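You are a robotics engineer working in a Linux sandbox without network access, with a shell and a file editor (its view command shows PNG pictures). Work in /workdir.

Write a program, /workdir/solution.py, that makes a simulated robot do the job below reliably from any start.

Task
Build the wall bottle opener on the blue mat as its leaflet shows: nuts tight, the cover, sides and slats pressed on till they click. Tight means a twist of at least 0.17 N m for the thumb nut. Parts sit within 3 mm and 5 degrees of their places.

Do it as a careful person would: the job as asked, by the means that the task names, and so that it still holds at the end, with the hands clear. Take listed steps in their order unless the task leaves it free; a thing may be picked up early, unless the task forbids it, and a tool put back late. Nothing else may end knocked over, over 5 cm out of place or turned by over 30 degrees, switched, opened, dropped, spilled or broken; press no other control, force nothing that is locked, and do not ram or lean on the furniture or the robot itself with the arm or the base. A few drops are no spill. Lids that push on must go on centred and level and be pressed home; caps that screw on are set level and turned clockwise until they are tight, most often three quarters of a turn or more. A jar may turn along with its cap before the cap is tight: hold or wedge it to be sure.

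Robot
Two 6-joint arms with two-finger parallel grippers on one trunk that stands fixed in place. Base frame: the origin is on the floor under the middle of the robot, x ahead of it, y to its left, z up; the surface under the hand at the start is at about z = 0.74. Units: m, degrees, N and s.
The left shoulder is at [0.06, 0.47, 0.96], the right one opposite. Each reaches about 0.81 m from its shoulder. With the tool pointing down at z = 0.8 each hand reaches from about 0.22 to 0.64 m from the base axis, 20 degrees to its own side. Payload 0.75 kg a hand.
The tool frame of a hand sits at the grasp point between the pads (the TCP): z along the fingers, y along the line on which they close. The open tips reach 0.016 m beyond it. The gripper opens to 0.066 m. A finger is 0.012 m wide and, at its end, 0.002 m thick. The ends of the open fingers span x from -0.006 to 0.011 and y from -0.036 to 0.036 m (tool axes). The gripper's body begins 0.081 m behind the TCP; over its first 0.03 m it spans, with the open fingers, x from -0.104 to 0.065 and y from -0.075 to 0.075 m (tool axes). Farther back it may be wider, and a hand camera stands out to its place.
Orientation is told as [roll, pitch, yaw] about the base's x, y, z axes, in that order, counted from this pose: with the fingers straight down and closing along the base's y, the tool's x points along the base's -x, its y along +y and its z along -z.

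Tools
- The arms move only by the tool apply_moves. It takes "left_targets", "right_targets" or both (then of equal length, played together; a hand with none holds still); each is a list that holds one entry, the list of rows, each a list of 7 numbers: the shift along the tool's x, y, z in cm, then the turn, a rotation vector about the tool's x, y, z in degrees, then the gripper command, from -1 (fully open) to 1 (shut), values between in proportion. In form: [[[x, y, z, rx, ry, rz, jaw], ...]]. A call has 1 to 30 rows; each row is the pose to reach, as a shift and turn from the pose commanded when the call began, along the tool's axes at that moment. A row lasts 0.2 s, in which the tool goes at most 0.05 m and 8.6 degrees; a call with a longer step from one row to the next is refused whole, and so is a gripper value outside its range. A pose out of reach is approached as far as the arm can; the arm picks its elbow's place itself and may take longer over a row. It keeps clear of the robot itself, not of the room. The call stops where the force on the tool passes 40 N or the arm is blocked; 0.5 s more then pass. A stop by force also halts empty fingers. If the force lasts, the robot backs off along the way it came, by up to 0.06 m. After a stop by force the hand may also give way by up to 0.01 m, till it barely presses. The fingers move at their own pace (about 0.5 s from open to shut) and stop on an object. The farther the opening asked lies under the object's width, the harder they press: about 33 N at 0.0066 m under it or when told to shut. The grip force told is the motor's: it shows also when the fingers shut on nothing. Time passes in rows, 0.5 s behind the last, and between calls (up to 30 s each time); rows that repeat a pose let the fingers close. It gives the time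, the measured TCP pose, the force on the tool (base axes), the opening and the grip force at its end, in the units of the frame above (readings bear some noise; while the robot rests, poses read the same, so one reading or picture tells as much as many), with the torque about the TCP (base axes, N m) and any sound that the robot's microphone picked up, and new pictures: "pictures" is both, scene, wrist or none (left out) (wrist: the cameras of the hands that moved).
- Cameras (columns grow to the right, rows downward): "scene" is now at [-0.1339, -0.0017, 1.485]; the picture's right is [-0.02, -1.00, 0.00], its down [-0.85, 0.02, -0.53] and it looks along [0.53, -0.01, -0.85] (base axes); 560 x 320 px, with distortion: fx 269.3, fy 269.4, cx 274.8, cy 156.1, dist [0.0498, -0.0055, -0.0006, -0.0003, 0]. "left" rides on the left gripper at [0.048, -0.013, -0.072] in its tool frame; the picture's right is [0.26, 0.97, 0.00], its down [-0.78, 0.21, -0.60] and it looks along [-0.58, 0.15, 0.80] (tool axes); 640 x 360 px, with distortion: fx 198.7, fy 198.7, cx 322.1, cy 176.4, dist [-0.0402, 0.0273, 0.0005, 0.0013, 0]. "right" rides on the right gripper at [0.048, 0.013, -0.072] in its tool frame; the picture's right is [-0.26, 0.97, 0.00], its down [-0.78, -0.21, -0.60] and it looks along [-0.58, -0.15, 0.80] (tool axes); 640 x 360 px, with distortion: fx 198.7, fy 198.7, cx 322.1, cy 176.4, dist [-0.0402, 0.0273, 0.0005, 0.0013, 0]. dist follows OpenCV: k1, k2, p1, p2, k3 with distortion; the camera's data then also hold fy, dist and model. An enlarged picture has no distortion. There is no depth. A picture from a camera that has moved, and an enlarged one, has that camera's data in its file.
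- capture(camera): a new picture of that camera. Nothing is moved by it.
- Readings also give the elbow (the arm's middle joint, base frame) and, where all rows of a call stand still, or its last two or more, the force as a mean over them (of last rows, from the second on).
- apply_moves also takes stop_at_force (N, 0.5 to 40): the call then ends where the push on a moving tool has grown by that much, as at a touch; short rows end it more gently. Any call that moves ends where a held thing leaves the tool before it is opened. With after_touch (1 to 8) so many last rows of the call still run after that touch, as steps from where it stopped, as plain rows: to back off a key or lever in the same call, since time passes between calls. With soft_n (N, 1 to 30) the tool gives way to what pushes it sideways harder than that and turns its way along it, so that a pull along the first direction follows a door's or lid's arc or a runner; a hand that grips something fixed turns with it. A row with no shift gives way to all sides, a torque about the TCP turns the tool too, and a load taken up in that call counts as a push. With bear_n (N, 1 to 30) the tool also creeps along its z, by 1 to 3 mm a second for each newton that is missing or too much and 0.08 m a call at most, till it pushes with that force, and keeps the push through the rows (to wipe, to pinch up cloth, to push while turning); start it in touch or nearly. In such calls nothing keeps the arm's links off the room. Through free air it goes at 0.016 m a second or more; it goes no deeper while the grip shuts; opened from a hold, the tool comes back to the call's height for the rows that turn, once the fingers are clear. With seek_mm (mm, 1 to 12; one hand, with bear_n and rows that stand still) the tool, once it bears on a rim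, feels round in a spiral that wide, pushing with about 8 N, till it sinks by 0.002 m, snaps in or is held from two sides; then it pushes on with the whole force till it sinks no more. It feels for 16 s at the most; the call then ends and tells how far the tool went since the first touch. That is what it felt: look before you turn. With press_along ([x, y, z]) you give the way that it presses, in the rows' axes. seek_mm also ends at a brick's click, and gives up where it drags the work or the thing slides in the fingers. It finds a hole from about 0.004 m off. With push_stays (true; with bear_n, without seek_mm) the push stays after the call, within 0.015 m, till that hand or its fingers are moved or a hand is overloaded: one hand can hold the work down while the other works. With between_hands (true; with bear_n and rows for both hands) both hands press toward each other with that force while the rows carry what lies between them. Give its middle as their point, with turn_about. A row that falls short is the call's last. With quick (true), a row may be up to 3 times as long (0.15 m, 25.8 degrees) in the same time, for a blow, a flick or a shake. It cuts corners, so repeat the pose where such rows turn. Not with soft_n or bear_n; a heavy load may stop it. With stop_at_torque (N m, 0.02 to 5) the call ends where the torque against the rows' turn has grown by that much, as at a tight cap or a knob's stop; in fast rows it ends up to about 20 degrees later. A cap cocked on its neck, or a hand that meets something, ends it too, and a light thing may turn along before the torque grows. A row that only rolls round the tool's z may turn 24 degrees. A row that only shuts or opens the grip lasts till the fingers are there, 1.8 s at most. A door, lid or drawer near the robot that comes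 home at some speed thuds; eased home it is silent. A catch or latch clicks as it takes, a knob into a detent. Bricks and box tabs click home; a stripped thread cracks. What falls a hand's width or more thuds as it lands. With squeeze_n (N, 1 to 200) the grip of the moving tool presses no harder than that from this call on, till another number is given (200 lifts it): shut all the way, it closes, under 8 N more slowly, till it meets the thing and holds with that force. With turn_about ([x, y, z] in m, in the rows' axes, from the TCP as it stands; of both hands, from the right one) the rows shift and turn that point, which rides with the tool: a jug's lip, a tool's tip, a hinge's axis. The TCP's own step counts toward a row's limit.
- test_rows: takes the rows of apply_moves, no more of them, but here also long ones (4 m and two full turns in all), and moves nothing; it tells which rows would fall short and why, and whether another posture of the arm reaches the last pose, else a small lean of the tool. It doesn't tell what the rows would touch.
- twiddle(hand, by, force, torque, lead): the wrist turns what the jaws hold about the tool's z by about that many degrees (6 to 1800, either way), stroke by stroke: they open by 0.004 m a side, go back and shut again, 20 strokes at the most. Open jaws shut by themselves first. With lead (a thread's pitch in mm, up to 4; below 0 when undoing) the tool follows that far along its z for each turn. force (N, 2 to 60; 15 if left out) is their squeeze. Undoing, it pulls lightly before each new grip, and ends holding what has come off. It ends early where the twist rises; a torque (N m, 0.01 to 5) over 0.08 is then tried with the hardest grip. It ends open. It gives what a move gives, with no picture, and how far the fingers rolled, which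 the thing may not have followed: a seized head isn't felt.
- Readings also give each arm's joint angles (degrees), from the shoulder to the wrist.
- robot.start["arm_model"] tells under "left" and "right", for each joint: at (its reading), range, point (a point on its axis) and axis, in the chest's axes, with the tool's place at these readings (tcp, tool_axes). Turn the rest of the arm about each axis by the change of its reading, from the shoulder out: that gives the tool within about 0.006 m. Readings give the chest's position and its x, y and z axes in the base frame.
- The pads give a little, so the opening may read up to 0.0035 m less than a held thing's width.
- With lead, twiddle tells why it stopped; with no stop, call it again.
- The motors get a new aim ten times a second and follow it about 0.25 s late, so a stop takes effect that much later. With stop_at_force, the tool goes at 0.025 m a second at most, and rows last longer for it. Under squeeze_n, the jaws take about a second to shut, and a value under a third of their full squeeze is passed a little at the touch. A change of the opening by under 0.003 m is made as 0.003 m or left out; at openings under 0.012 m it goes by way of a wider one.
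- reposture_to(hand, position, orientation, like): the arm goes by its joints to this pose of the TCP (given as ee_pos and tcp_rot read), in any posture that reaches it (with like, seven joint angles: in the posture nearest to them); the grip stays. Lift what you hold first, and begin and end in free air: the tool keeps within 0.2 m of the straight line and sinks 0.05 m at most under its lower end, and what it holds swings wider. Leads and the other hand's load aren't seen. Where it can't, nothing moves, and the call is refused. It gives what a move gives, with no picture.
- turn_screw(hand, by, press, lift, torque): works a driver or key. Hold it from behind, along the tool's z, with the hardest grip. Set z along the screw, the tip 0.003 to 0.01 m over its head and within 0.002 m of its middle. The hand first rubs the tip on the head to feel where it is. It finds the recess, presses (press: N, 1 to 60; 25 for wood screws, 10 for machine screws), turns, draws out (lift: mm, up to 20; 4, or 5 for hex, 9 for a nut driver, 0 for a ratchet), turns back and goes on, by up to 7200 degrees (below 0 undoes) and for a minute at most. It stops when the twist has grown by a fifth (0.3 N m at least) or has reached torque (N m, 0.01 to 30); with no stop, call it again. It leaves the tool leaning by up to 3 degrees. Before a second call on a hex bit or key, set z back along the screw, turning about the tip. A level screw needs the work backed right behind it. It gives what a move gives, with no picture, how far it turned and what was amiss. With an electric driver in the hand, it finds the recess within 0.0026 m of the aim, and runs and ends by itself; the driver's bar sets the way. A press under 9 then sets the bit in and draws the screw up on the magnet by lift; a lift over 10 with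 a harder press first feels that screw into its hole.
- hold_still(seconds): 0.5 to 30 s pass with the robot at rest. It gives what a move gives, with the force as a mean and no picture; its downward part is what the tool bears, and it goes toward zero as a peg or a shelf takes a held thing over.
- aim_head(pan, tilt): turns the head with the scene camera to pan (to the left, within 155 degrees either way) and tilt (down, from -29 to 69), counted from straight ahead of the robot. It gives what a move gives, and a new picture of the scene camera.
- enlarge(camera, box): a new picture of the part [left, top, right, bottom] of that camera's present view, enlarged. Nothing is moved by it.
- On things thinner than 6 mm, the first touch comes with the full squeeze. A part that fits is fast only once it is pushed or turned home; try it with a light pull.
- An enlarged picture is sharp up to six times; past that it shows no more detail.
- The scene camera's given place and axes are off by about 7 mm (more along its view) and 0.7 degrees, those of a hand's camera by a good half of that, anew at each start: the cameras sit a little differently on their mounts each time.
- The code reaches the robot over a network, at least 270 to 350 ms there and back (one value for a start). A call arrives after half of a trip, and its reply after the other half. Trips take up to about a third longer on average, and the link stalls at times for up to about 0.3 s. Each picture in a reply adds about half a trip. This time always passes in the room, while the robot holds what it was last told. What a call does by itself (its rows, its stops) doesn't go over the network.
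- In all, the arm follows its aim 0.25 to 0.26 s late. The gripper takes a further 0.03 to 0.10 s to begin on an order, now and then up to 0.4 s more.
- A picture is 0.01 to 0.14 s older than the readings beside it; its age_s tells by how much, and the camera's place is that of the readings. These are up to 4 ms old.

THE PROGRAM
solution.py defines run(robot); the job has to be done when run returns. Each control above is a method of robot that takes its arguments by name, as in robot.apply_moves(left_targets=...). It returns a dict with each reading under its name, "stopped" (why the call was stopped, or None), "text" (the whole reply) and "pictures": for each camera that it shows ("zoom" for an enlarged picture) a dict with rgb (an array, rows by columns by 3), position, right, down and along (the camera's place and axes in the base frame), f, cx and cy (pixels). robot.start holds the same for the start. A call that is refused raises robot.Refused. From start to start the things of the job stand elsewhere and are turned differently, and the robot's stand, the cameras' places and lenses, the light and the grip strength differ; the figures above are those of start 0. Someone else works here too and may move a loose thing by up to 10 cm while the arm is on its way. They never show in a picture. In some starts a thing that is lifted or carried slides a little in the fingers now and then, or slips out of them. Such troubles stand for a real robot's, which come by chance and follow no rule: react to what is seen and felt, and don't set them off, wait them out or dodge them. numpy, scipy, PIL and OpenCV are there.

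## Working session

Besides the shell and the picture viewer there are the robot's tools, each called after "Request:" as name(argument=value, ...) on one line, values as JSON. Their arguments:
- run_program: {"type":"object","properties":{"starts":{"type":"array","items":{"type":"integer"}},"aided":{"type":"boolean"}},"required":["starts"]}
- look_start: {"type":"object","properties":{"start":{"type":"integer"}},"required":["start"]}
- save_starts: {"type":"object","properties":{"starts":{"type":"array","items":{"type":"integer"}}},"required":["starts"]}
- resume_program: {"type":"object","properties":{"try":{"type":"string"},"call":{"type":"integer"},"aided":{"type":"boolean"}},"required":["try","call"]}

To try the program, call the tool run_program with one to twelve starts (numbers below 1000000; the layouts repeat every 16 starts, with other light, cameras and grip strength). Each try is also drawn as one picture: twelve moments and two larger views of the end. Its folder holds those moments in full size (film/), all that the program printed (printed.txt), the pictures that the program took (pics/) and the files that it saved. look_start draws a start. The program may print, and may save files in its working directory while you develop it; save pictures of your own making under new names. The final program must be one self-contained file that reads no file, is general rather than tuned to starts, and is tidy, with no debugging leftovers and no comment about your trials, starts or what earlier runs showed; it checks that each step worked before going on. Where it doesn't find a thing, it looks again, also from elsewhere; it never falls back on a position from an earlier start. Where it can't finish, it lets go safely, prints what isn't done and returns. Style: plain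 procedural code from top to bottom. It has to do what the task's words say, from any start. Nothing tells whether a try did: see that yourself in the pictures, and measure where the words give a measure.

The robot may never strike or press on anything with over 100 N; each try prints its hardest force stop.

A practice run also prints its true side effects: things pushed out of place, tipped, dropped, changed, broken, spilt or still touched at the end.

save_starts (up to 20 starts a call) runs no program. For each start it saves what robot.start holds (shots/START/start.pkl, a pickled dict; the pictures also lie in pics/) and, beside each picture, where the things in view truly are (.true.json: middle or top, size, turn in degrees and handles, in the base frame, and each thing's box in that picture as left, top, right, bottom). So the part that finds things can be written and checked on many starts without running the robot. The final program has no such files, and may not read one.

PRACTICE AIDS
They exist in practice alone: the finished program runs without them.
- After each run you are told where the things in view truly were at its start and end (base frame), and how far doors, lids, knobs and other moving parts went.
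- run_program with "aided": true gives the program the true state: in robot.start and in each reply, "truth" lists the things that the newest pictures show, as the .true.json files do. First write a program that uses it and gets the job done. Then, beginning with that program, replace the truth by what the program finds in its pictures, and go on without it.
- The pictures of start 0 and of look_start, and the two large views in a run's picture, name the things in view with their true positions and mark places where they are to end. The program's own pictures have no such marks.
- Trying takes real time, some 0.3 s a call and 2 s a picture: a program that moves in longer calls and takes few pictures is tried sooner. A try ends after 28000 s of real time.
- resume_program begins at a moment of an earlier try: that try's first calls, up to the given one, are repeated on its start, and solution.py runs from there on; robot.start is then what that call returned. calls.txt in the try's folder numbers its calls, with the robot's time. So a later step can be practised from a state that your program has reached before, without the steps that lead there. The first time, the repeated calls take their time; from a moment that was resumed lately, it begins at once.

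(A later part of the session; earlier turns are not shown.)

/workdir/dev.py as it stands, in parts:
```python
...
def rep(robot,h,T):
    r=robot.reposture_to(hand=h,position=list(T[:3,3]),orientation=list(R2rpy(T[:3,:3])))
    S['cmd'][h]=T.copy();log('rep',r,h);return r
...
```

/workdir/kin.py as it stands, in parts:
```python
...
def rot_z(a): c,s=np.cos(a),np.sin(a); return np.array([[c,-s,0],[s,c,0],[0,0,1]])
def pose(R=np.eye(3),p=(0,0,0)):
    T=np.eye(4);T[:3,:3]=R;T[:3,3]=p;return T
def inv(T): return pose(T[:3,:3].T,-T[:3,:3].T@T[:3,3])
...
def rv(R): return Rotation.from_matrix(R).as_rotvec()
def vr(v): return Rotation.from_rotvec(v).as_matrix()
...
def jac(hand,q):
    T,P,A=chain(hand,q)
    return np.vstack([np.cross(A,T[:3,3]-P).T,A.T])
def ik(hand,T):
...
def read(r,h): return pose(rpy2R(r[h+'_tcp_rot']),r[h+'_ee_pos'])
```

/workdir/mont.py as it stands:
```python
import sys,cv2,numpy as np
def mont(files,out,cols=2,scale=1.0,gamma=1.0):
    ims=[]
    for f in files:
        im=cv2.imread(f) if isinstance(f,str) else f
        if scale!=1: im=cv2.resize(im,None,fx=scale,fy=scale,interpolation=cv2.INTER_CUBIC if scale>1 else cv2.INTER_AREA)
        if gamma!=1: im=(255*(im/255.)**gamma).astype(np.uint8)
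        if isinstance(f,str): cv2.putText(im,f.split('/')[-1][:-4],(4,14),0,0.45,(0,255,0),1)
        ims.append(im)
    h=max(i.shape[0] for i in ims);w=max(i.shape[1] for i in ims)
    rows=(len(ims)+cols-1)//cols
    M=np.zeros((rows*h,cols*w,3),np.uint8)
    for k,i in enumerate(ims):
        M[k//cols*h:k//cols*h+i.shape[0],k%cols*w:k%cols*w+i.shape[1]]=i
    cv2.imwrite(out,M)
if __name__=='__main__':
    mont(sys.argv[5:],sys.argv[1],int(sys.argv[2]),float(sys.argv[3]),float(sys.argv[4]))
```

View /workdir/v/a.png

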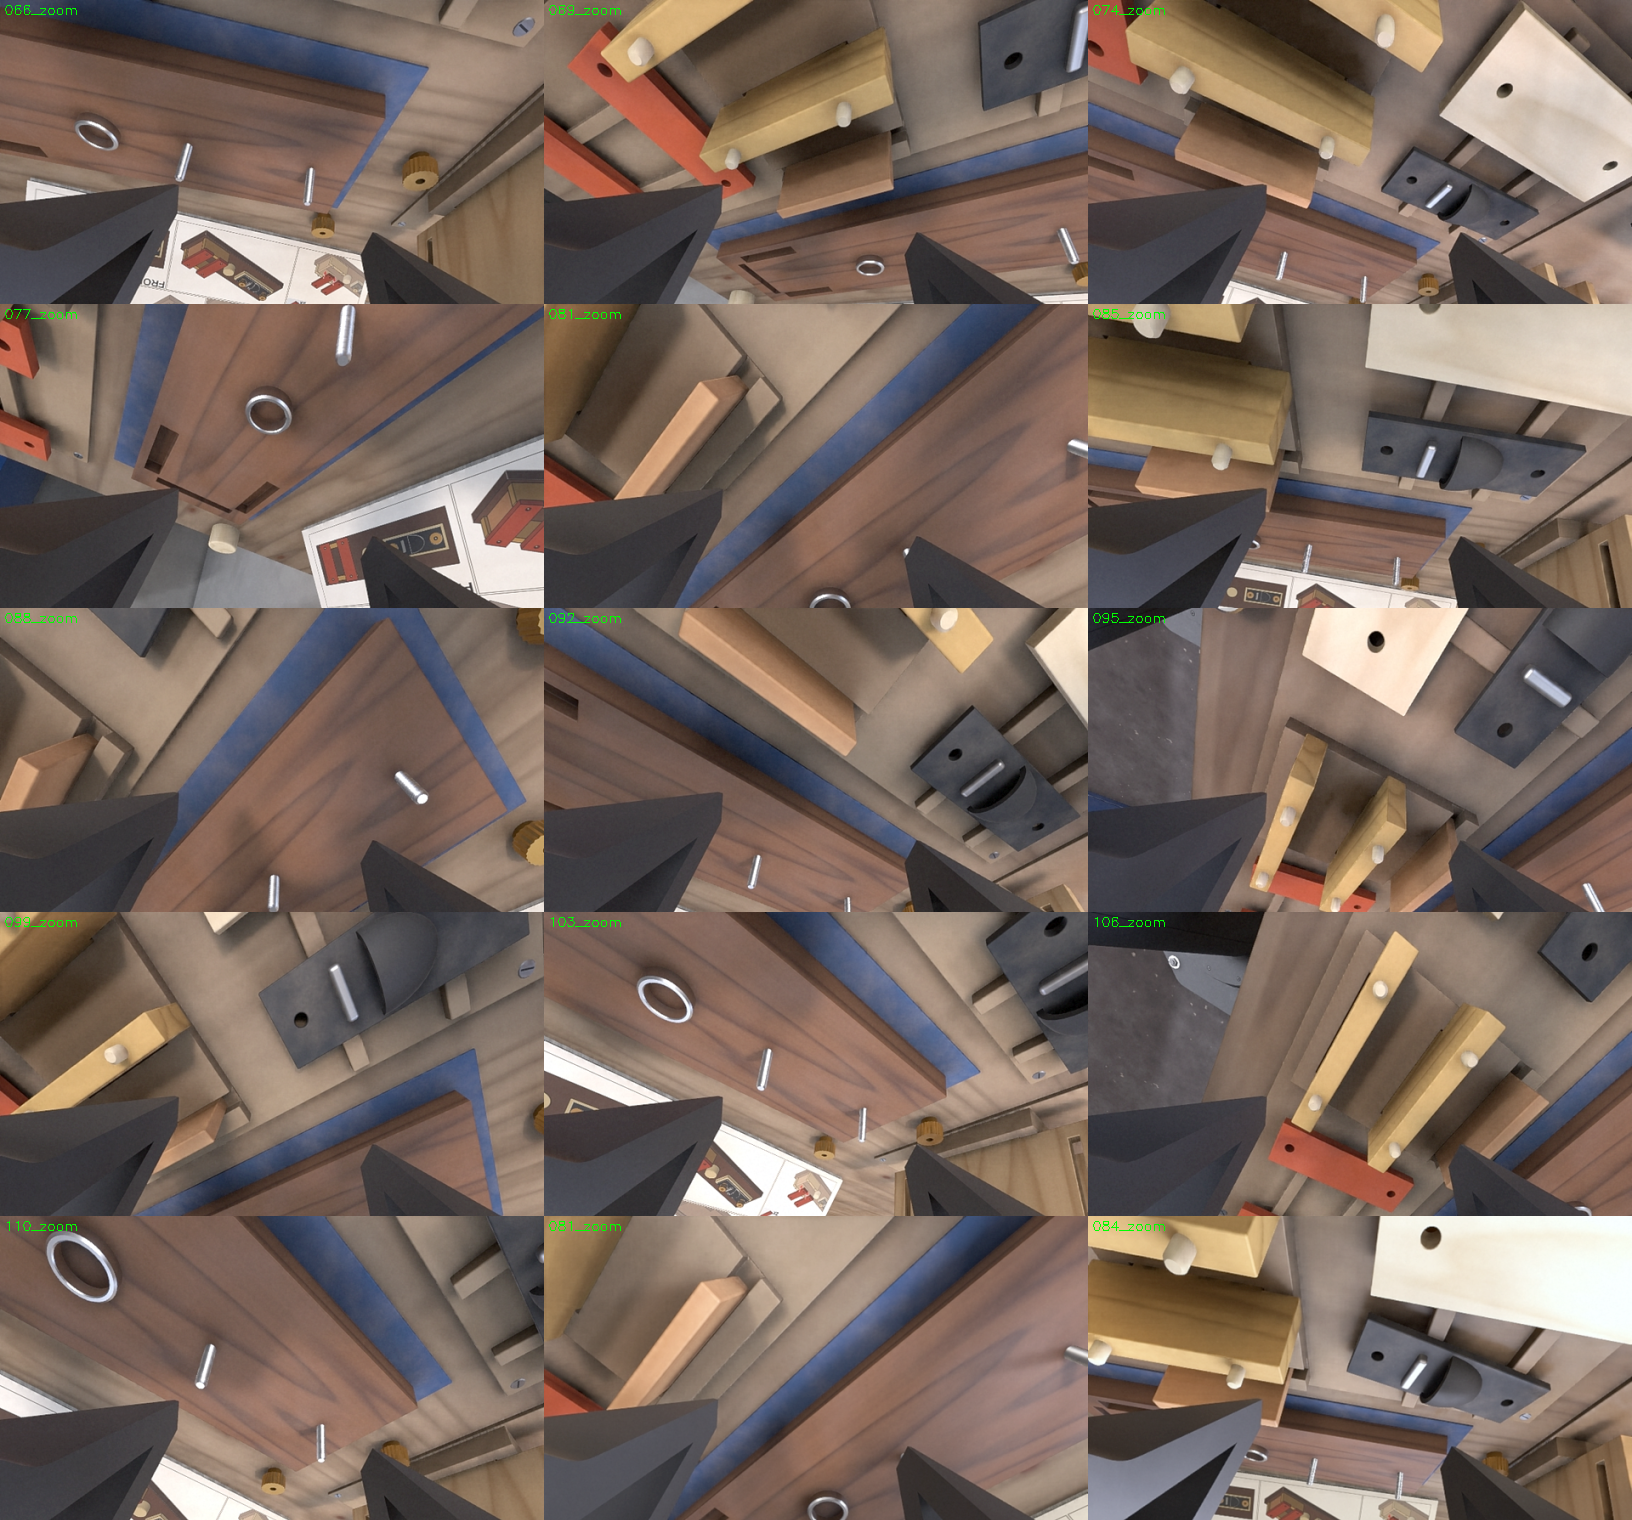

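```bash
cd /workdir && cat > vis.py <<'EOF'
from kin import *
import cv2
from scipy.spatial import ConvexHull
cv2.setNumThreads(1)
MM=1e-3
def apply(T,P): return P@T[:3,:3].T+T[:3,3]
def flat(x,y,z,yaw): return pose(rot_z(yaw),(x,y,z))
def yaw_of(T): return np.arctan2(T[1,0],T[0,0])
def twisted(T,c,d):
    R=vr(d[3:]); return pose(R@T[:3,:3],c+R@(T[:3,3]-c)+d[:3])
def view_of(pic):
    return {'T':pose(np.column_stack([pic['right'],pic['down'],pic['along']]),pic['position']),
            'f':np.array([pic['f'],pic.get('fy',pic['f'])]),'c':np.array([pic['cx'],pic['cy']]),
            'dist':np.asarray(pic.get('dist',np.zeros(5))),'rgb':pic['rgb'],'img':cv2.GaussianBlur(pic['rgb'].astype(np.float32),(0,0),0.7)}
def project(view,T,P):
    Q=(P-T[:3,3])@T[:3,:3]
    z=np.maximum(Q[...,2],1e-4); x=np.clip(Q[...,0]/z,-2.2,2.2); y=np.clip(Q[...,1]/z,-2.2,2.2)
    k1,k2,p1,p2,k3=view['dist']; r=x*x+y*y; s=1+r*(k1+r*(k2+r*k3))
    return np.stack([x*s+2*p1*x*y+p2*(r+2*x*x),y*s+p1*(r+2*y*y)+2*p2*x*y],-1)*view['f']+view['c'],Q[...,2]
def line(a,b,gap,trim=0.0007):
    a=np.array(a,float);b=np.array(b,float);L=np.linalg.norm(b-a);n=max(1,int(L/gap+0.51))
    d=(b-a)/L
    return a+np.outer(trim+(np.arange(n)+0.5)/n*(L-2*trim),d),np.tile(d,(n,1))
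def circle(x,y,z,r,gap):
    n=max(12,int(2*np.pi*r/gap+0.51));a=(np.arange(n)+0.5)*2*np.pi/n;c,s=np.cos(a),np.sin(a)
    return np.column_stack([x+r*c,y+r*s,np.full(n,z)]),np.column_stack([-s,c,0*a])
def outline(shape,eye,gap=0.002):
    """points, tangents, facing flag"""
    out=[]
    def add(PD,ok): out.append((PD[0],PD[1],np.broadcast_to(ok,len(PD[0]))))
    for prim in shape:
        k=prim[0];v=np.array(prim[1:],float)*MM
        if k in('box','pit','sheet'):
            lo,hi=v[0::2],v[1::2]
            front=[(eye[i]<lo[i],eye[i]>hi[i]) for i in range(3)]
            for i in range(3):
                j,l=(i+1)%3,(i+2)%3
                for a in (0,1):
                    for b in (0,1):
                        p=lo.copy();p[j]=(lo,hi)[a][j];p[l]=(lo,hi)[b][l];q=p.copy();q[i]=hi[i]
                        if k=='box': add(line(p,q,gap),front[j][a] or front[l][b])
                        elif i<2 and p[2]==hi[2]: add(line(p,q,gap),front[2][1])
        elif k=='rod':
            x,y,r,z0,z1,ch=v
            e=eye[:2]-(x,y);d=np.linalg.norm(e);a0=np.arctan2(e[1],e[0]);da=np.arccos(min(1,r/d))
            for s in(-1,1):
                px,py=x+r*np.cos(a0+s*da),y+r*np.sin(a0+s*da)
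                add(line((px,py,z0),(px,py,z1-ch),gap),d>r*1.3)
            for z,rr,top in((z1-ch,r,0),(z1,r-ch,1),(z0,r,2)):
                P,D=circle(x,y,z,rr,gap*0.7)
                nrm=np.column_stack([D[:,1],-D[:,0],0*D[:,0]]);w=eye-P
                side=(nrm*w).sum(1)>0;bevel=(nrm*w).sum(1)+w[:,2]>0;up=w[:,2]>0
                add((P,D),((bevel&~side)|(side&~bevel)|((ch==0)&side),(up&~bevel)&(ch>0),side)[top])
        elif k=='hole':
            add(circle(v[0],v[1],v[3],v[2],gap*0.7),eye[2]>v[3])
    return [np.concatenate(a) for a in zip(*out)]
def planes(shape,grow=0):
    out=[]
    for prim in shape:
        k=prim[0];v=np.array(prim[1:],float)*MM
        if k in('box','block'): out.append(np.column_stack([np.vstack([np.eye(3),-np.eye(3)]),np.r_[-v[1::2],v[0::2]]-grow]))
        elif k=='rod':
            a=np.arange(14)*2*np.pi/14;N=np.column_stack([np.cos(a),np.sin(a),0*a])
            out.append(np.vstack([np.column_stack([N,-N[:,:2]@v[:2]-v[2]*0.975-grow]),[0,0,1,-v[4]+v[5]-grow],[0,0,-1,v[3]-grow]]))
    return out
def hidden(P,eye,T,solids):
    Ti=inv(T);e=apply(Ti,eye);d=apply(Ti,P)-e;res=np.zeros(len(P),bool)
    for E in solids:
        a=E[:,:3]@e+E[:,3];b=d@E[:,:3].T
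        b[np.abs(b)<1e-12]=1e-12
        t=-a/b
        res|=np.maximum(np.where(b<0,t,0).max(1),0)<np.minimum(np.where(b>0,t,1).min(1),1)
    return res
def profiles(view,uv,n,K):
    s=np.arange(-K-1,K+2);t=np.column_stack([-n[:,1],n[:,0]]);acc=0
    for o in(-1.3,0,1.3):
        m=(uv[:,None]+s[None,:,None]*n[:,None]+o*t[:,None]).astype(np.float32)
        acc=acc+cv2.remap(view['img'],m,None,cv2.INTER_LINEAR,borderMode=cv2.BORDER_REPLICATE)
    acc/=3
    g=np.linalg.norm(acc[:,2:]-acc[:,:-2],axis=2)/2
    return g,acc[:,1:-1]
def candidates(view,uv,n,K):
    g,col=profiles(view,uv,n,K+1)
    a,b,c=g[:,:-2],g[:,1:-1],g[:,2:]
    rel=b/(col[:,1:-1].mean(2)+30)
    peak=(b>a)&(b>=c)
    pos=np.arange(-K,K+1)+0.5*(a-c)/np.minimum(a-2*b+c,-1e-6)*peak
    return pos,np.where(peak,rel,0)
def motion(view,Tc,P,c,B):
    """pixel motion of P per unit of each column of B (twists about c)"""
    Q=(P-Tc[:3,3])@Tc[:3,:3]
    V=B[:3].T[None]+np.cross(B[3:].T[None],(P-c)[:,None])
    V=V@Tc[:3,:3]
    return (V[...,:2]-V[...,2:]*(Q[:,:2]/Q[:,2:])[:,None])/Q[:,2,None,None]*view['f']
def edge_maps(view):
    if 'maps' not in view:
        im=view['img'];gx=cv2.Sobel(im,-1,1,0)/8;gy=cv2.Sobel(im,-1,0,1)/8;lum=im.mean(2)+30
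        xx,xy,yy=(gx*gx).sum(2),(gx*gy).sum(2),(gy*gy).sum(2)
        mag=np.sqrt(xx+yy)/lum;w=mag**2/(mag**2+0.05**2);ang=0.5*np.arctan2(2*xy,xx-yy)
        view['maps']=np.stack([w*np.exp((np.cos(2*(ang-k*np.pi/12))-1)*6) for k in range(12)]).astype(np.float32)
    return view['maps']
def cem(view,uv,n,J,rounds=((5,1500),(3,600),(1.5,400)),prior=0.004,seed=0):
    rng=np.random.default_rng(seed);maps=edge_maps(view);H,W=maps.shape[1:]
    k=np.round(np.arctan2(n[:,1],n[:,0])/(np.pi/12)).astype(int)%12
    m=J.shape[1];mean=np.zeros(m);L=np.eye(m)*1.2
    for blur,cnt in rounds:
        key=('blur',blur)
        if key not in view: view[key]=np.stack([cv2.GaussianBlur(a,(0,0),blur) for a in maps])*blur
        for rep in range(2):
            X=mean+rng.standard_normal((cnt,m))@L.T;X[0]=mean
            U=uv[None]+(X@J.transpose(1,0,2).reshape(m,-1)).reshape(cnt,-1,2)
            sc=view[key][k,np.clip(U[...,1]+.5,0,H-1).astype(int),np.clip(U[...,0]+.5,0,W-1).astype(int)].mean(1)-prior*(X*X).sum(1)
            o=np.argsort(-sc)[:max(12,cnt//40)];mean=X[o[:6]].mean(0) if rep else X[o[0]]
            d=X[o]-mean;L=np.linalg.cholesky(d.T@d/len(o)+1e-4*np.eye(m))
    return mean
EOF
cat > ba.py <<'EOF'
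from vis import *
import pickle,sys
np.set_printoptions(precision=2,suppress=True,linewidth=200)
D=dict(bt=20,g0=78,g1=138.6,gv0=37,gv1=49.6,e0=143.3,e1=152,ev=36.6,ru=16,rr=13.5,rh=27,ri=11,s1=-135,s2=-45,sr=3,mx=180,my=75,
 ph=45,pr=3.4,ot=6,oh=45,orr=3.4,st=52,sp=30,spr=3,lh=43,lr=3.4,nb=7,nr=12,nbr=7,nh=3,tx0=-262,tx1=-96,ty0=-205,ty1=220,tz=2)
def models(d):
    g=lambda k:d[k]
    return {'board':[('box',-165,165,-56,56,0,g('bt')),('pit',g('g0'),g('g1'),g('gv0'),g('gv1'),0,g('bt')),('pit',g('g0'),g('g1'),-g('gv1'),-g('gv0'),0,g('bt')),('pit',g('e0'),g('e1'),-g('ev'),g('ev'),0,g('bt')),
        ('rod',g('ru'),0,g('rr'),g('bt'),g('rh'),0.8),('hole',g('ru'),0,g('ri'),g('rh')-0.5),('rod',g('s1'),0,g('sr'),g('bt'),49,1),('rod',g('s2'),0,g('sr'),g('bt'),49,1)],
    'mat':[('sheet',-g('my'),g('my'),-g('mx'),g('mx'),0,2)],
    'tray':[('sheet',g('tx0'),g('tx1'),g('ty0'),g('ty1'),0,g('tz'))],
    'plinth':[('box',-64,64,-26,26,0,10),('hole',-g('ph'),0,g('pr'),10),('hole',g('ph'),0,g('pr'),10)],
    'opener':[('box',-58,58,-21,21,0,g('ot')),('hole',-g('oh'),0,g('orr'),g('ot')),('hole',g('oh'),0,g('orr'),g('ot')),('block',-22,8,-17,17,6,19),('block',19,25,-14,14,6,14)],
    'bottom':[('box',-36,36,-4,4,0,49)],
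    'side':[('box',-48,48,-6,6,12,g('st')),('rod',-g('sp'),0,g('spr'),g('st'),61,1),('rod',g('sp'),0,g('spr'),g('st'),61,1)],
    'slat':[('box',-17,17,-54,54,0,10),('hole',0,-g('lh'),g('lr'),10),('hole',0,g('lh'),g('lr'),10)],
    'nut':[('rod',0,0,g('nr'),g('nb'),21,0),('hole',0,0,g('nh'),21),('rod',0,0,g('nbr'),0,g('nb'),0)],
    'slug':[('rod',0,0,10,0,20,1)],'cover':[('rod',0,0,18,0,26,1)],
    'rack':[('block',-240,-107,-48,48,0,18)]}
r=np.radians
W0=[('board',.535,.04,.742,-90),('mat',.535,.04,.74,0),('tray',.535,.04,.74,0),('rack',.535,.04,.74,0),('plinth',.32,.185,.752,-90),('bottom',.413,.04,.747,-90),('side',.313,.04,.747,-90),('side',.363,.04,.747,-90)]
WS={0:W0+[('opener',.394,.184,.752,-89),('slat',.358,-.044,.752,-86),('slat',.36,-.14,.752,-90),('cover',.601,-.193,.74,0),('slug',.259,.128,.74,0),('nut',.525,.255,.74,0),('nut',.631,.213,.74,0)],
   14:W0+[('opener',.395,.173,.752,-103),('slat',.363,-.052,.752,-86),('slat',.359,-.105,.752,-90),('cover',.599,-.174,.74,0),('slug',.355,-.197,.74,0),('nut',.503,.261,.74,0),('nut',.68,.319,.74,0)]}
def finger_mask(view,hand):
    polys=[[(265,145),(272,168),(228,365),(-20,365),(-20,245),(110,215),(190,180),(250,145)],[(390,105),(470,108),(660,112),(660,365),(530,365),(392,135)]]
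    m=np.zeros((360,640),np.uint8)
    for p in polys:
        p=np.array(p)
        if hand=='left':p[:,0]=644-p[:,0]
        cv2.fillPoly(m,[p],1)
    return cv2.dilate(m,np.ones((25,25)))
def samples(view,Tc,things,M,gap=0.003,px=5):
    eye=Tc[:3,3];out=[]
    for i,(k,T) in enumerate(things):
        if k=='rack':continue
        P,Dd,ok=outline(M[k],apply(inv(T),eye),gap)
        out.append((apply(T,P[ok]),Dd[ok]@T[:3,:3].T,np.full(ok.sum(),i),np.nonzero(ok)[0]))
    P,Dd,who,idx=[np.concatenate(a) for a in zip(*out)]
    uv,z=project(view,Tc,P);H,Wd=view['img'].shape[:2]
    t=project(view,Tc,P+Dd*1e-4)[0]-uv;tl=np.linalg.norm(t,axis=1)
    ok=(z>0.02)&(uv[:,0]>4)&(uv[:,0]<Wd-5)&(uv[:,1]>4)&(uv[:,1]<H-5)
    ok&=(idx*0.618%1)<tl*gap/1e-4/px
    if 'hand' in view:
        q=(uv-view['c'])/view['f']*198.7+(322,176)
        ok&=view['mask'][np.clip(q[:,1],0,359).astype(int),np.clip(q[:,0],0,639).astype(int)]==0
    P,Dd,who,idx,uv,t,tl=[a[ok] for a in(P,Dd,who,idx,uv,t,tl)]
    hid=np.zeros(len(P),bool)
    for i,(k,T) in enumerate(things):
        hid|=hidden(P,eye,T,planes(M[k],-0.0003))
    n=np.column_stack([t[:,1],-t[:,0]])/tl[:,None]
    return [a[~hid] for a in(P,who,idx,uv,n)]
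def match(pos,rel,pred,sig):
    sc=rel**2/(rel**2+0.04**2)*np.exp(-0.5*((pos-pred[:,None])/sig)**2)
    j=sc.argmax(1);i=np.arange(len(j));return pos[i,j],sc[i,j]
def fitcam(view,Tc,things,M,B,c,coarse=True):
    if coarse:
        P,who,idx,uv,n=samples(view,Tc,things,M,px=10)
        if len(P)<20:return Tc,0,0
        x=cem(view,uv,n,-motion(view,Tc,P,c,B),rounds=((8,2500),(5,1500),(3,600),(1.5,400)),prior=0.001);Tc=twisted(Tc,c,B@x)
    for K,sigs in((12,(6,5,4,3)),(8,(3,2.5,2)),(4,(1.5,1,1))):
        P,who,idx,uv,n=samples(view,Tc,things,M)
        if len(P)<20:return Tc,0,0
        J=-np.einsum('nkc,nc->nk',motion(view,Tc,P,c,B),n);pos,rel=candidates(view,uv,n,K);x=np.zeros(B.shape[1])
        for s in sigs:
            y,w=match(pos,rel,J@x,s);x=np.linalg.solve(J.T@(J*w[:,None])+np.eye(len(x)),J.T@(w*y))
        Tc=twisted(Tc,c,B@x)
    return Tc,w.mean(),len(w)
def draw(view,Tc,things,M,sc=1):
    im=cv2.resize(view['rgb'][:,:,::-1],None,fx=sc,fy=sc,interpolation=cv2.INTER_CUBIC)
    P,who,idx,uv,n=samples(view,Tc,things,M,gap=0.002,px=3)
    for u in uv: cv2.circle(im,tuple(np.round(((u+.5)*sc-.5)*16).astype(int)),8,(0,255,0),-1,cv2.LINE_AA,4)
    return im
def load(s,run='005'):
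    L=pickle.load(open(f'runs/{run}_start{s}/log.pkl','rb'));V=[]
    for e in L[1:]:
        for c,p in e.get('pictures',{}).items():
            v=view_of(p);v['e']=e;v['cam']=c;h=e['hand']
            U,_,Vt=np.linalg.svd(v['T'][:3,:3]);v['T'][:3,:3]=U@Vt
            if h in('left','right'):v['hand']=h;v['mask']=finger_mask(v,h)
            V.append(v)
    return V
EOF
python3 - <<'EOF'
from ba import *
from mont import mont
import time
M=models(D);things=[(k,flat(x,y,z,r(a))) for k,x,y,z,a in WS[0]]
V=load(0);ims=[]
for i,v in enumerate(V[:22]):
    t=time.time()
    if 'hand' in v:
        h=v['hand'];Tt=read(v['e'],h);q=ik(h,Tt);B=np.hstack([jac(h,q)*r([.5,.7,.7,2.5,2.5,2.5]),np.diag([.003]*3+[.005]*3)]);c=Tt[:3,3]
    else: B=np.diag([.006]*3+[.01]*3);c=v['T'][:3,3]
    Tc,w,n=fitcam(v,v['T'],things,M,B,c)
    print(i,v['cam'],round(w,2),n,(Tc[:3,3]-v['T'][:3,3])*1e3,np.degrees(rv(Tc[:3,:3]@v['T'][:3,:3].T)),round(time.time()-t,2))
    if i in(1,2,3,6,7,11,13,15,18): ims.append(draw(v,Tc,things,M))
mont(ims,'v/a.png',3,1)
EOF
```

```text
0 scene 0.74 474 [11.69 -1.18  2.7 ] [0.31 0.56 0.41] 0.21
1 zoom 0.76 817 [11.29 -5.29  2.31] [0.5  0.47 0.64] 0.23
2 zoom 0.69 1067 [12.9   2.22 -0.32] [0.2  0.45 0.31] 0.27
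3 zoom 0.71 795 [13.3   3.67 -3.04] [0.08 0.37 0.29] 0.19
4 zoom 0.7 430 [10.98 -0.29 -3.17] [0.27 0.26 0.45] 0.15
5 zoom 0.78 299 [ 11.57 -12.12   0.49] [0.76 0.41 0.91] 0.16
6 right 0.85 421 [ 0.11 -0.47  0.1 ] [ 2.94 -0.96 -5.65] 0.23Traceback (most recent call last):
  File "<stdin>", line 9, in <module>
  File "/workdir/kin.py", line 34, in read
    def read(r,h): return pose(rpy2R(r[h+'_tcp_rot']),r[h+'_ee_pos'])
                                     ~^^^^^^^^^^^^^^
KeyError: 'right_tcp_rot'
```

View /workdir/v/a.png

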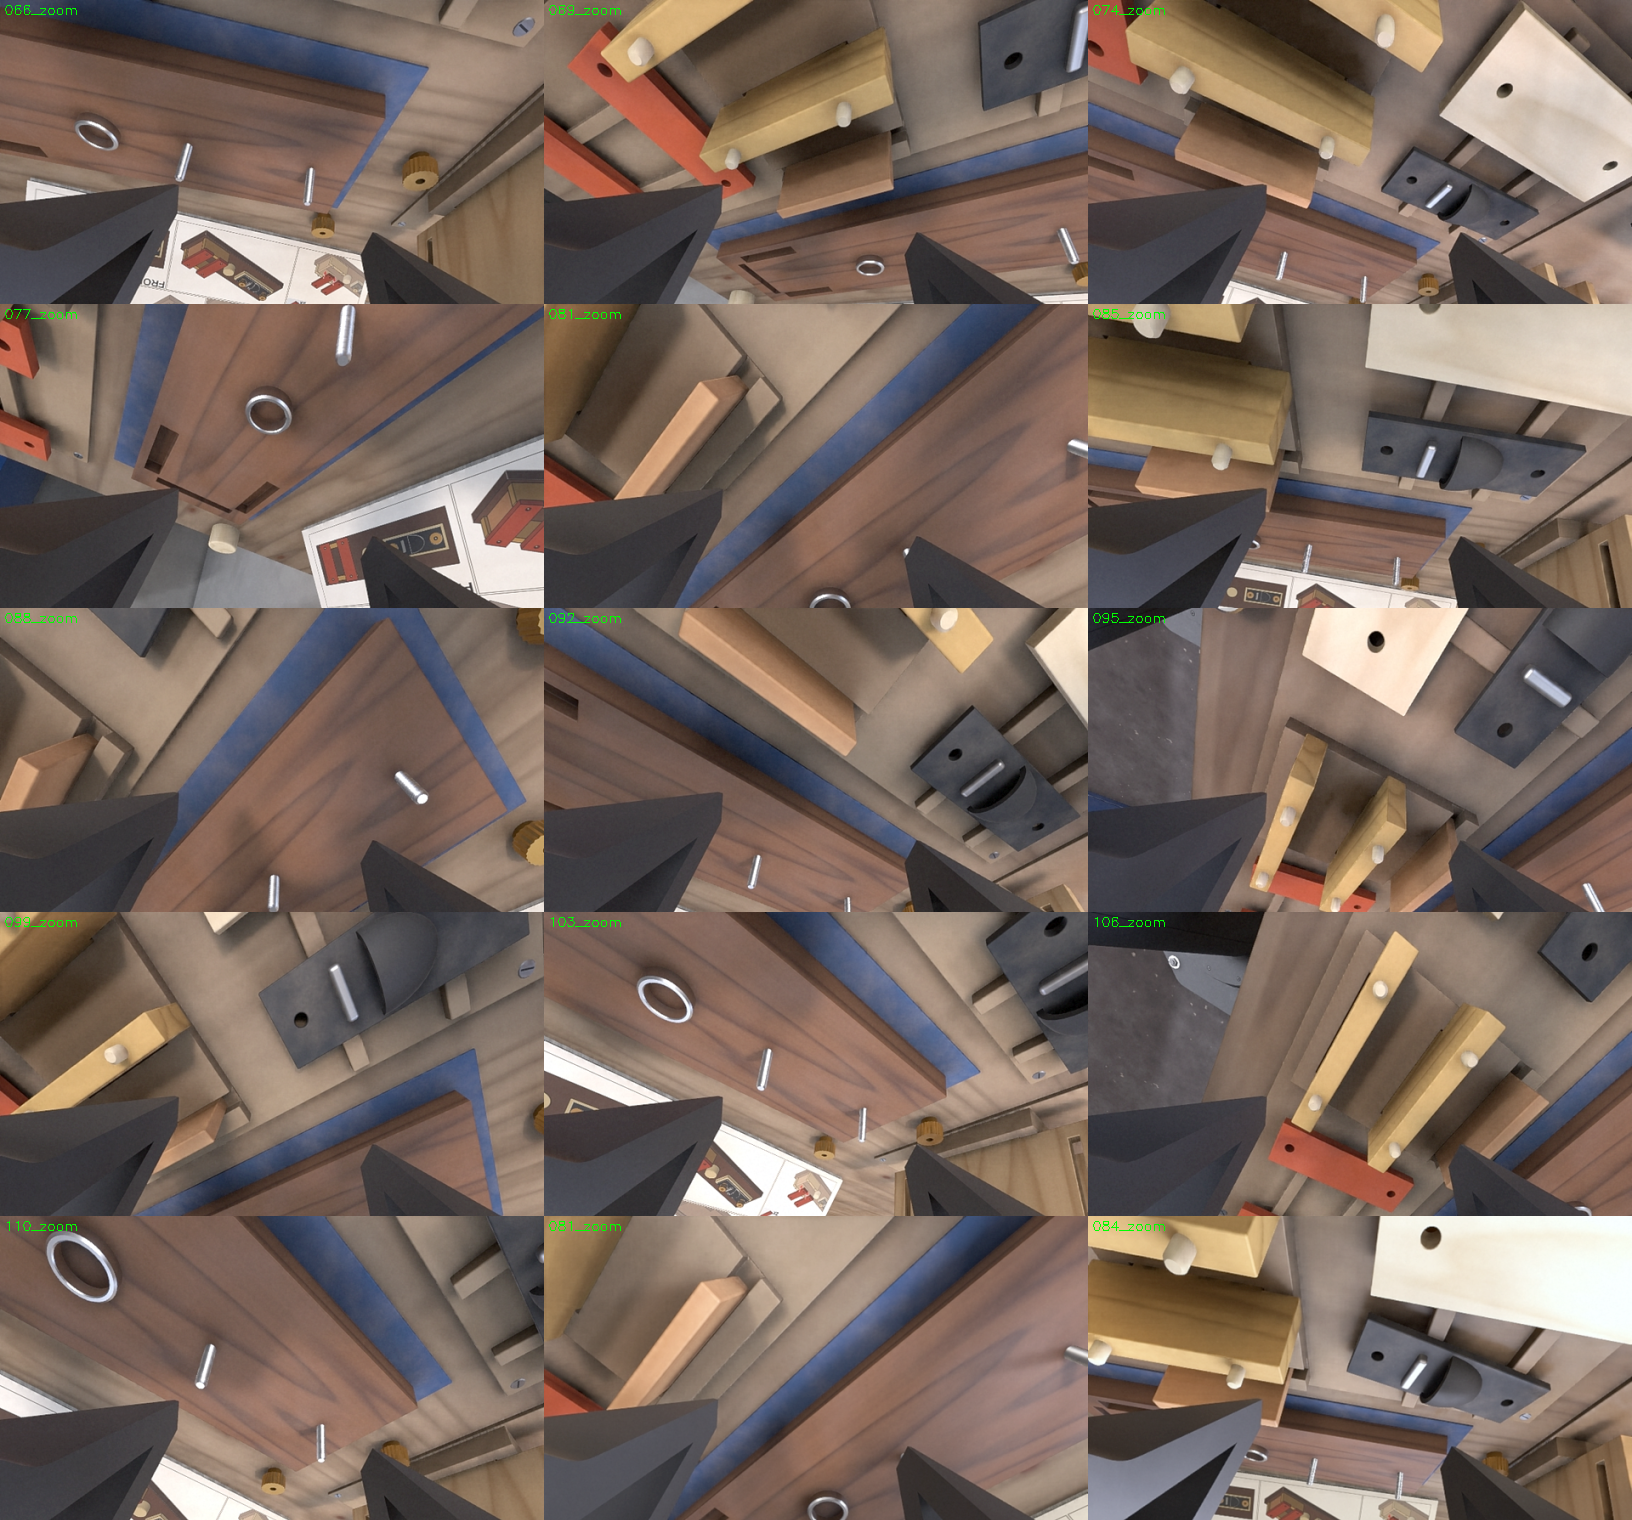

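```bash
cd /workdir && cat >> ba.py <<'EOF'
def setup(s,run='005'):
    V=load(s,run);mount={}
    for h in('left','right'):
        A=[inv(read(v['e'],h))@v['T'] for v in V if v['cam']==h]
        mount[h]=pose(Rotation.from_matrix([a[:3,:3] for a in A]).mean().as_matrix(),np.mean([a[:3,3] for a in A],0))
    for v in V:
        if 'hand' in v:
            h=v['hand'];v['tool']=v['T']@inv(mount[h]);v['q']=ik(h,v['tool'])
            v['B']=np.hstack([jac(h,v['q'])*r([.5,.7,.7,1,1,1]),np.diag([.004]*3+[.05]*3)]);v['piv']=v['tool'][:3,3]
        else: v['B']=np.diag([.006]*3+[.01]*3);v['piv']=v['T'][:3,3]
    return V,mount
EOF
rm v/a.png; python3 - <<'EOF'
from ba import *
from mont import mont
import time
M=models(D);things=[(k,flat(x,y,z,r(a))) for k,x,y,z,a in WS[0]]
V,mount=setup(0);ims=[]
np.set_printoptions(precision=5);print(mount);np.set_printoptions(precision=2)
for i,v in enumerate(V[:22]):
    t=time.time()
    Tc,w,n=fitcam(v,v['T'],things,M,v['B'],v['piv'])
    print(i,v['cam'],round(w,2),n,(Tc[:3,3]-v['T'][:3,3])*1e3,np.degrees(rv(Tc[:3,:3]@v['T'][:3,:3].T)),round(time.time()-t,2))
    if i in(2,3,7,11,13,15): ims.append(draw(v,Tc,things,M,1.3))
mont(ims,'v/a.png',2,1)
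EOF
```

```text
{'left': array([[ 0.25605, -0.77578, -0.57672,  0.04849],
       [ 0.96666,  0.20514,  0.15322, -0.0124 ],
       [-0.00056, -0.59673,  0.80244, -0.07286],
       [ 0.     ,  0.     ,  0.     ,  1.     ]]), 'right': array([[-0.2559 , -0.77537, -0.57733,  0.04857],
       [ 0.9667 , -0.20563, -0.15232,  0.01284],
       [-0.00061, -0.59709,  0.80218, -0.07156],
       [ 0.     ,  0.     ,  0.     ,  1.     ]])}
0 scene 0.74 474 [11.69 -1.18  2.7 ] [0.31 0.56 0.41] 0.19
1 zoom 0.76 817 [11.29 -5.29  2.31] [0.5  0.47 0.64] 0.21
2 zoom 0.69 1067 [12.9   2.22 -0.32] [0.2  0.45 0.31] 0.24
3 zoom 0.71 795 [13.3   3.67 -3.04] [0.08 0.37 0.29] 0.18
4 zoom 0.7 430 [10.98 -0.29 -3.17] [0.27 0.26 0.45] 0.14
5 zoom 0.78 299 [ 11.57 -12.12   0.49] [0.76 0.41 0.91] 0.15
6 right 0.85 420 [ 0.13 -0.46  0.12] [ 2.94 -0.96 -5.65] 0.21
7 zoom 0.77 395 [-0.62 -1.15 -0.41] [ 3.15 -1.19 -5.61] 0.2
8 right 0.49 335 [0.55 9.91 3.94] [ 3.75  0.49 -4.7 ] 0.19
9 right 0.79 432 [-0.49  4.67 -2.71] [ 3.11 -0.93 -5.49] 0.19
10 zoom 0.79 507 [-1.27  3.84 -2.27] [ 3.29 -0.91 -5.54] 0.2
11 right 0.74 474 [0.69 2.66 0.07] [ 2.91 -0.64 -5.88] 0.22
12 right 0.72 530 [-4.94  7.27  1.45] [ 2.49  0.87 -6.11] 0.21
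13 zoom 0.71 549 [-4.67  6.47  0.9 ] [ 2.71  0.94 -6.2 ] 0.21
14 right 0.75 717 [-0.24  4.72 -0.4 ] [ 3.2  -0.16 -5.42] 0.23
15 right 0.7 572 [0.4  4.07 2.46] [ 5.14  0.56 -4.21] 0.2
16 zoom 0.66 692 [0.95 4.47 3.53] [ 4.98  0.91 -4.17] 0.21
17 right 0.73 537 [0.05 5.26 1.38] [ 4.5   0.23 -5.17] 0.2
18 right 0.82 213 [-2.23 -2.71  0.87] [ 5.82 -1.75 -3.05] 0.17
19 zoom 0.81 292 [-2.09 -2.66  1.04] [ 5.79 -1.6  -3.09] 0.18
20 right 0.78 613 [-1.03  6.78  1.51] [ 3.1   0.47 -6.43] 0.22
21 right 0.72 400 [0.53 2.99 0.3 ] [ 2.93 -0.3  -6.02] 0.2
```

View /workdir/v/a.png

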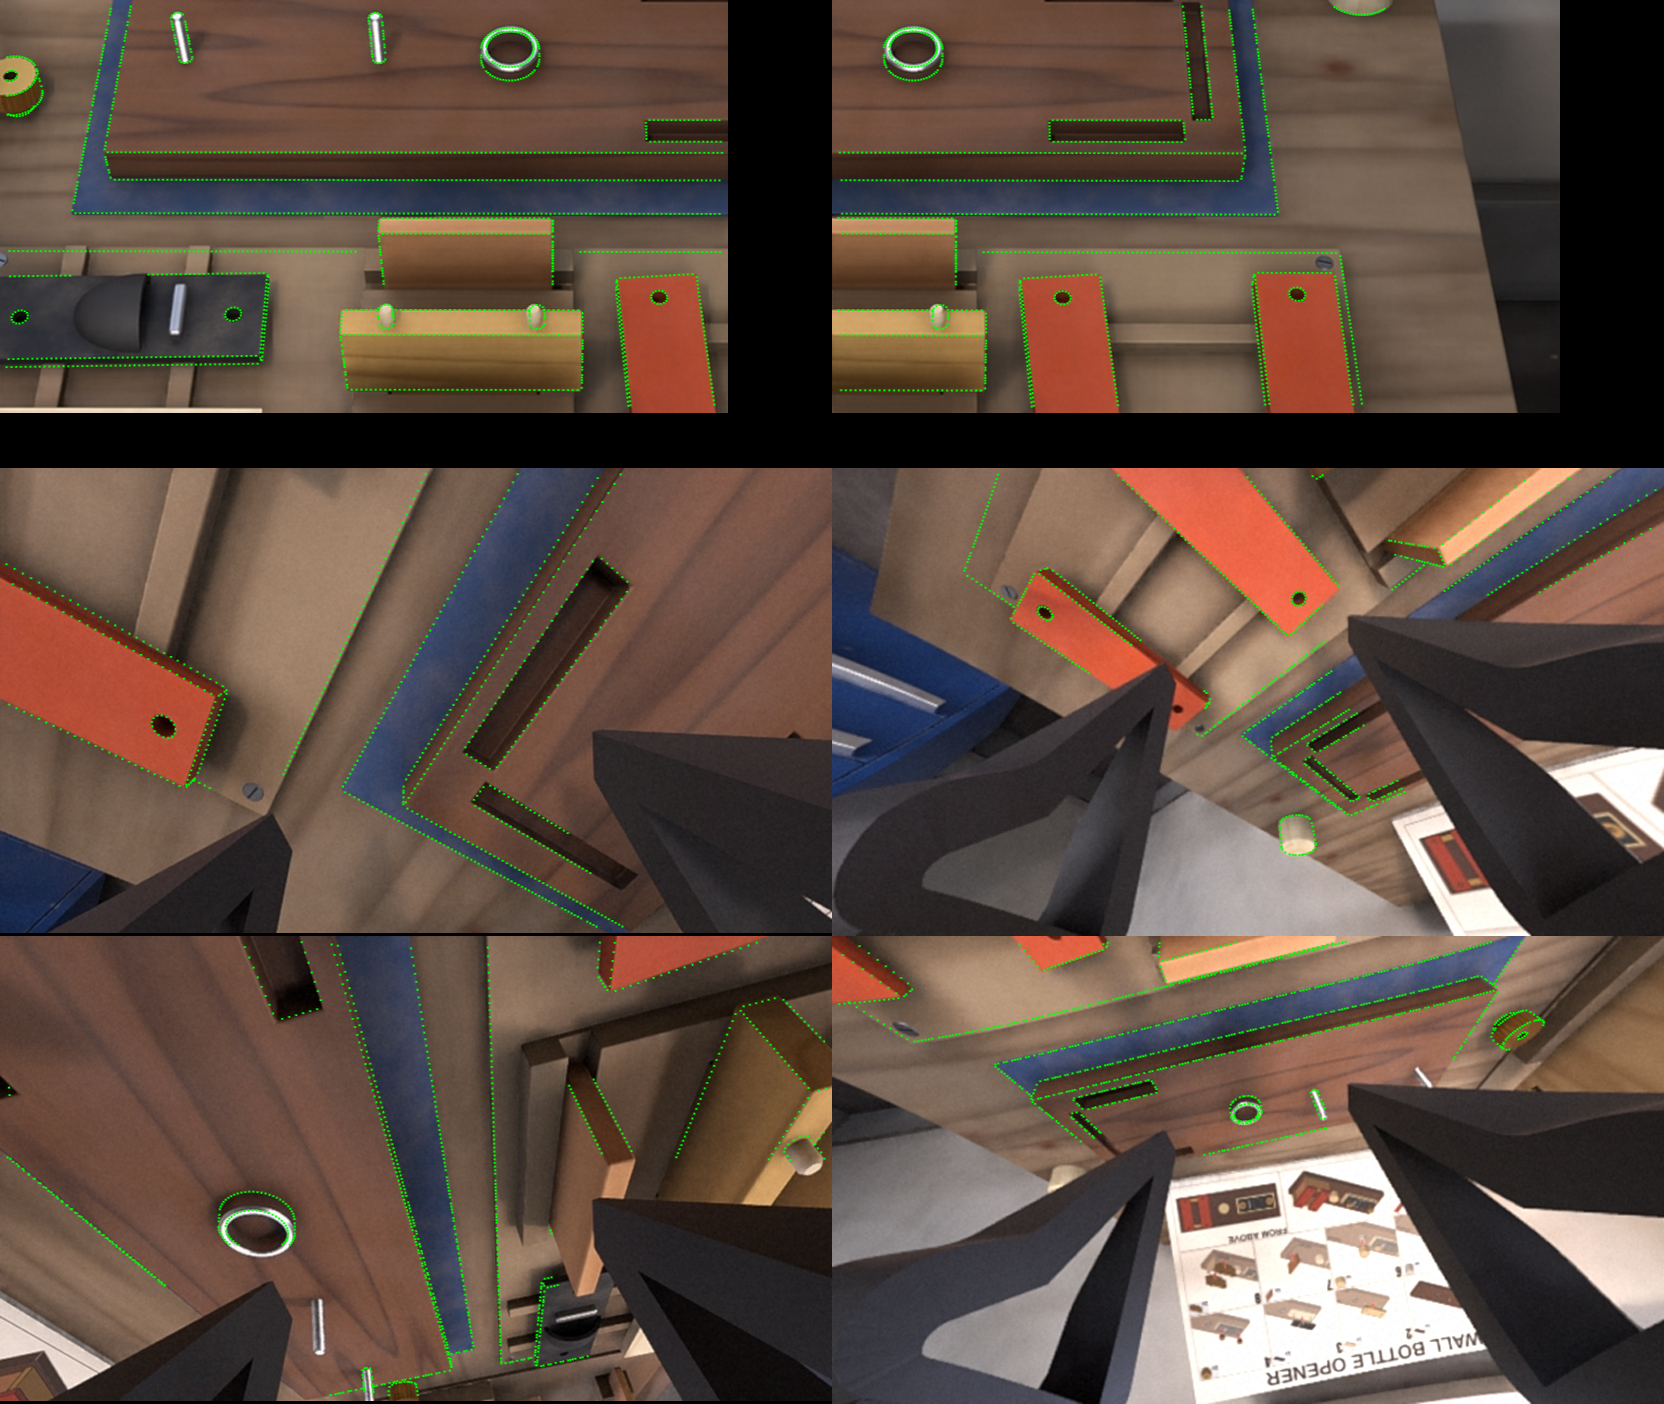

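```bash
cd /workdir && cat > ba2.py <<'EOF'
from ba import *
import scipy.sparse as sp, scipy.sparse.linalg as spl
D.update(tx0=-258,tx1=-93,tz=3,st=53)
keys=list(D)
sets={}
for s in(0,14):
    V,mount=setup(s);things=[(k,flat(x,y,z,r(a))) for k,x,y,z,a in WS[s]];M=models(D);keep=[]
    for v in V:
        best=None
        cands=[v['T']]
        if keep and keep[-1].get('hand')==v.get('hand'): cands.append(v['T']@inv(keep[-1]['T'])@keep[-1]['Tc'])
        for T0 in cands:
            res=fitcam(v,T0,things,M,v['B'],v['piv'])
            if best is None or res[1]>best[1]:best=res
        for k in list(v):
            if k=='maps' or isinstance(k,tuple): del v[k]
        v['Tc'],w,n=best
        if w>0.6 and n>120: keep.append(v)
    print(s,len(keep),len(V))
    sets[s]=[keep,things,mount]
for it in range(7):
    M=models(D);Ms=[models({**D,k:D[k]+0.01}) for k in keys]
    col=len(keys);rows=[];Y=[];Wt=[];lay=[]
    for s,(V,things,_) in sets.items():
        oc=col;col+=4*len(things)
        for v in V:
            Tc=v['Tc'];P,who,idx,uv,n=samples(v,Tc,things,M,gap=0.00301)
            J=np.zeros((len(P),len(keys)));Jo=np.zeros((len(P),4*len(things)))
            for i,(k,T) in enumerate(things):
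                m=who==i
                if not m.any():continue
                eye=apply(inv(T),Tc[:3,3])
                for j,Mj in enumerate(Ms):
                    if Mj[k]==M[k]:continue
                    Pj=outline(Mj[k],eye,0.00301)[0]
                    try:J[m,j]=np.clip(((project(v,Tc,apply(T,Pj[idx[m]]))[0]-uv[m])*n[m]).sum(1)/0.01,-20,20)
                    except IndexError:pass
                if k not in('board','tray'):
                    B=np.eye(6)[:,[0,1,2,5]]*[1e-3,1e-3,1e-3*(k in('side','bottom')),0.01]
                    Jo[m,4*i:4*i+4]=np.einsum('nkc,nc->nk',motion(v,Tc,P[m],T[:3,3],B),n[m])
            Jc=-np.einsum('nkc,nc->nk',motion(v,Tc,P,Tc[:3,3],np.diag([.01]*3+[.02]*3)),n)
            pos,rel=candidates(v,uv,n,6);y,w=match(pos,rel,0*n[:,0],[3,2.5,2,1.5,1.2,1,1][it])
            rows.append((J,Jo,oc,Jc,col));Y.append(y);Wt.append(w);lay.append((v,col));col+=6
    H=np.eye(col)*0.5;g=np.zeros(col)
    for (J,Jo,oc,Jc,cc),y,w in zip(rows,Y,Wt):
        A=np.hstack([J,Jo,Jc]);ix=np.r_[np.arange(len(keys)),oc+np.arange(Jo.shape[1]),cc+np.arange(6)]
        H[np.ix_(ix,ix)]+=A.T@(A*w[:,None]);g[ix]+=A.T@(w*y)
    x=np.linalg.solve(H,g)
    for j,k in enumerate(keys):D[k]+=x[j]
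    col=len(keys)
    for s,(V,things,_) in sets.items():
        for i,(k,T) in enumerate(things):
            d=x[col+4*i:col+4*i+4];things[i]=(k,twisted(T,T[:3,3],np.r_[d[:3]*1e-3,0,0,d[3]*0.01]))
        col+=4*len(things)+6*len(V)
    for v,c in lay:v['Tc']=twisted(v['Tc'],v['Tc'][:3,3],x[c:c+6]*([.01]*3+[.02]*3))
    y=np.concatenate(Y);w=np.concatenate(Wt);print(it,w.mean(),np.sqrt((w*y*y).sum()/w.sum()),flush=True)
print({k:round(float(v),2) for k,v in D.items()})
for s,(V,things,_) in sets.items():
    for k,T in things:print(k,T[:3,3]*1e3,round(np.degrees(yaw_of(T)),2))
pickle.dump((D,{s:([{k:v[k] for k in v if k not in('img','mask','e')}|{'e':{a:b for a,b in v['e'].items() if a!='pictures'}} for v in V],th,m) for s,(V,th,m) in sets.items()}),open('ba.pkl','wb'))
EOF
time python3 ba2.py
```

```text
0 80 84
14 79 84
0 0.8694830526234375 0.8815090056370561
1 0.8763368506707622 0.6870276529302366
2 0.8655589634298593 0.6061669504569701
3 0.8437406803623544 0.5232422733266737
4 0.8222918272104279 0.46325805107960244
5 0.8022719526330291 0.4173123079627925
6 0.8078402143437483 0.4048626328469043
{'bt': 19.58, 'g0': 77.51, 'g1': 138.57, 'gv0': 36.68, 'gv1': 49.33, 'e0': 142.75, 'e1': 151.64, 'ev': 36.77, 'ru': 15.85, 'rr': 13.3, 'rh': 27.93, 'ri': 10.36, 's1': -135.29, 's2': -45.49, 'sr': 2.6, 'mx': 180.03, 'my': 75.04, 'ph': 45.11, 'pr': 3.53, 'ot': 4.84, 'oh': 45.06, 'orr': 3.54, 'st': 52.52, 'sp': 29.14, 'spr': 2.98, 'lh': 43.08, 'lr': 3.29, 'nb': 8.06, 'nr': 11.77, 'nbr': 7.6, 'nh': 3.05, 'tx0': -257.44, 'tx1': -95.46, 'ty0': -205.42, 'ty1': 215.51, 'tz': 3.67}
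board [535.  40. 742.] -90.0
mat [534.46  39.93 740.  ] 0.04
tray [535.  40. 740.] 0.0
rack [535.  40. 740.] 0.0
plinth [319.65 185.48 752.  ] -89.96
bottom [412.84  40.1  746.74] -89.96
side [312.66  40.04 746.45] -90.01
side [362.78  40.09 746.35] -90.06
opener [394.28 183.79 752.  ] -89.21
slat [357.78 -44.61 752.  ] -85.77
slat [ 359.36 -140.78  752.  ] -89.75
cover [ 600.86 -193.77  740.  ] 0.53
slug [257.99 128.93 740.  ] 0.22
nut [524.57 255.14 740.  ] -0.03
nut [631.27 212.52 740.  ] -0.04
board [535.  40. 742.] -90.0
mat [534.64  39.87 740.  ] 0.07
tray [535.  40. 740.] 0.0
rack [535.  40. 740.] 0.0
plinth [319.36 185.39 752.  ] -89.94
bottom [412.82  40.01 746.82] -90.11
side [312.48  39.96 746.26] -90.02
side [362.67  39.99 746.32] -90.05
opener [394.92 173.44 752.  ] -102.66
slat [362.41 -52.47 752.  ] -86.39
slat [ 358.24 -105.44  752.  ] -90.32
cover [ 599.02 -174.72  740.  ] 1.28
slug [ 354.55 -198.14  740.  ] -0.04
nut [503.19 260.98 740.  ] 0.6
nut [680.37 319.42 740.  ] 0.14
real	1m26.785s
user	2m9.084s
sys	0m3.130s
```

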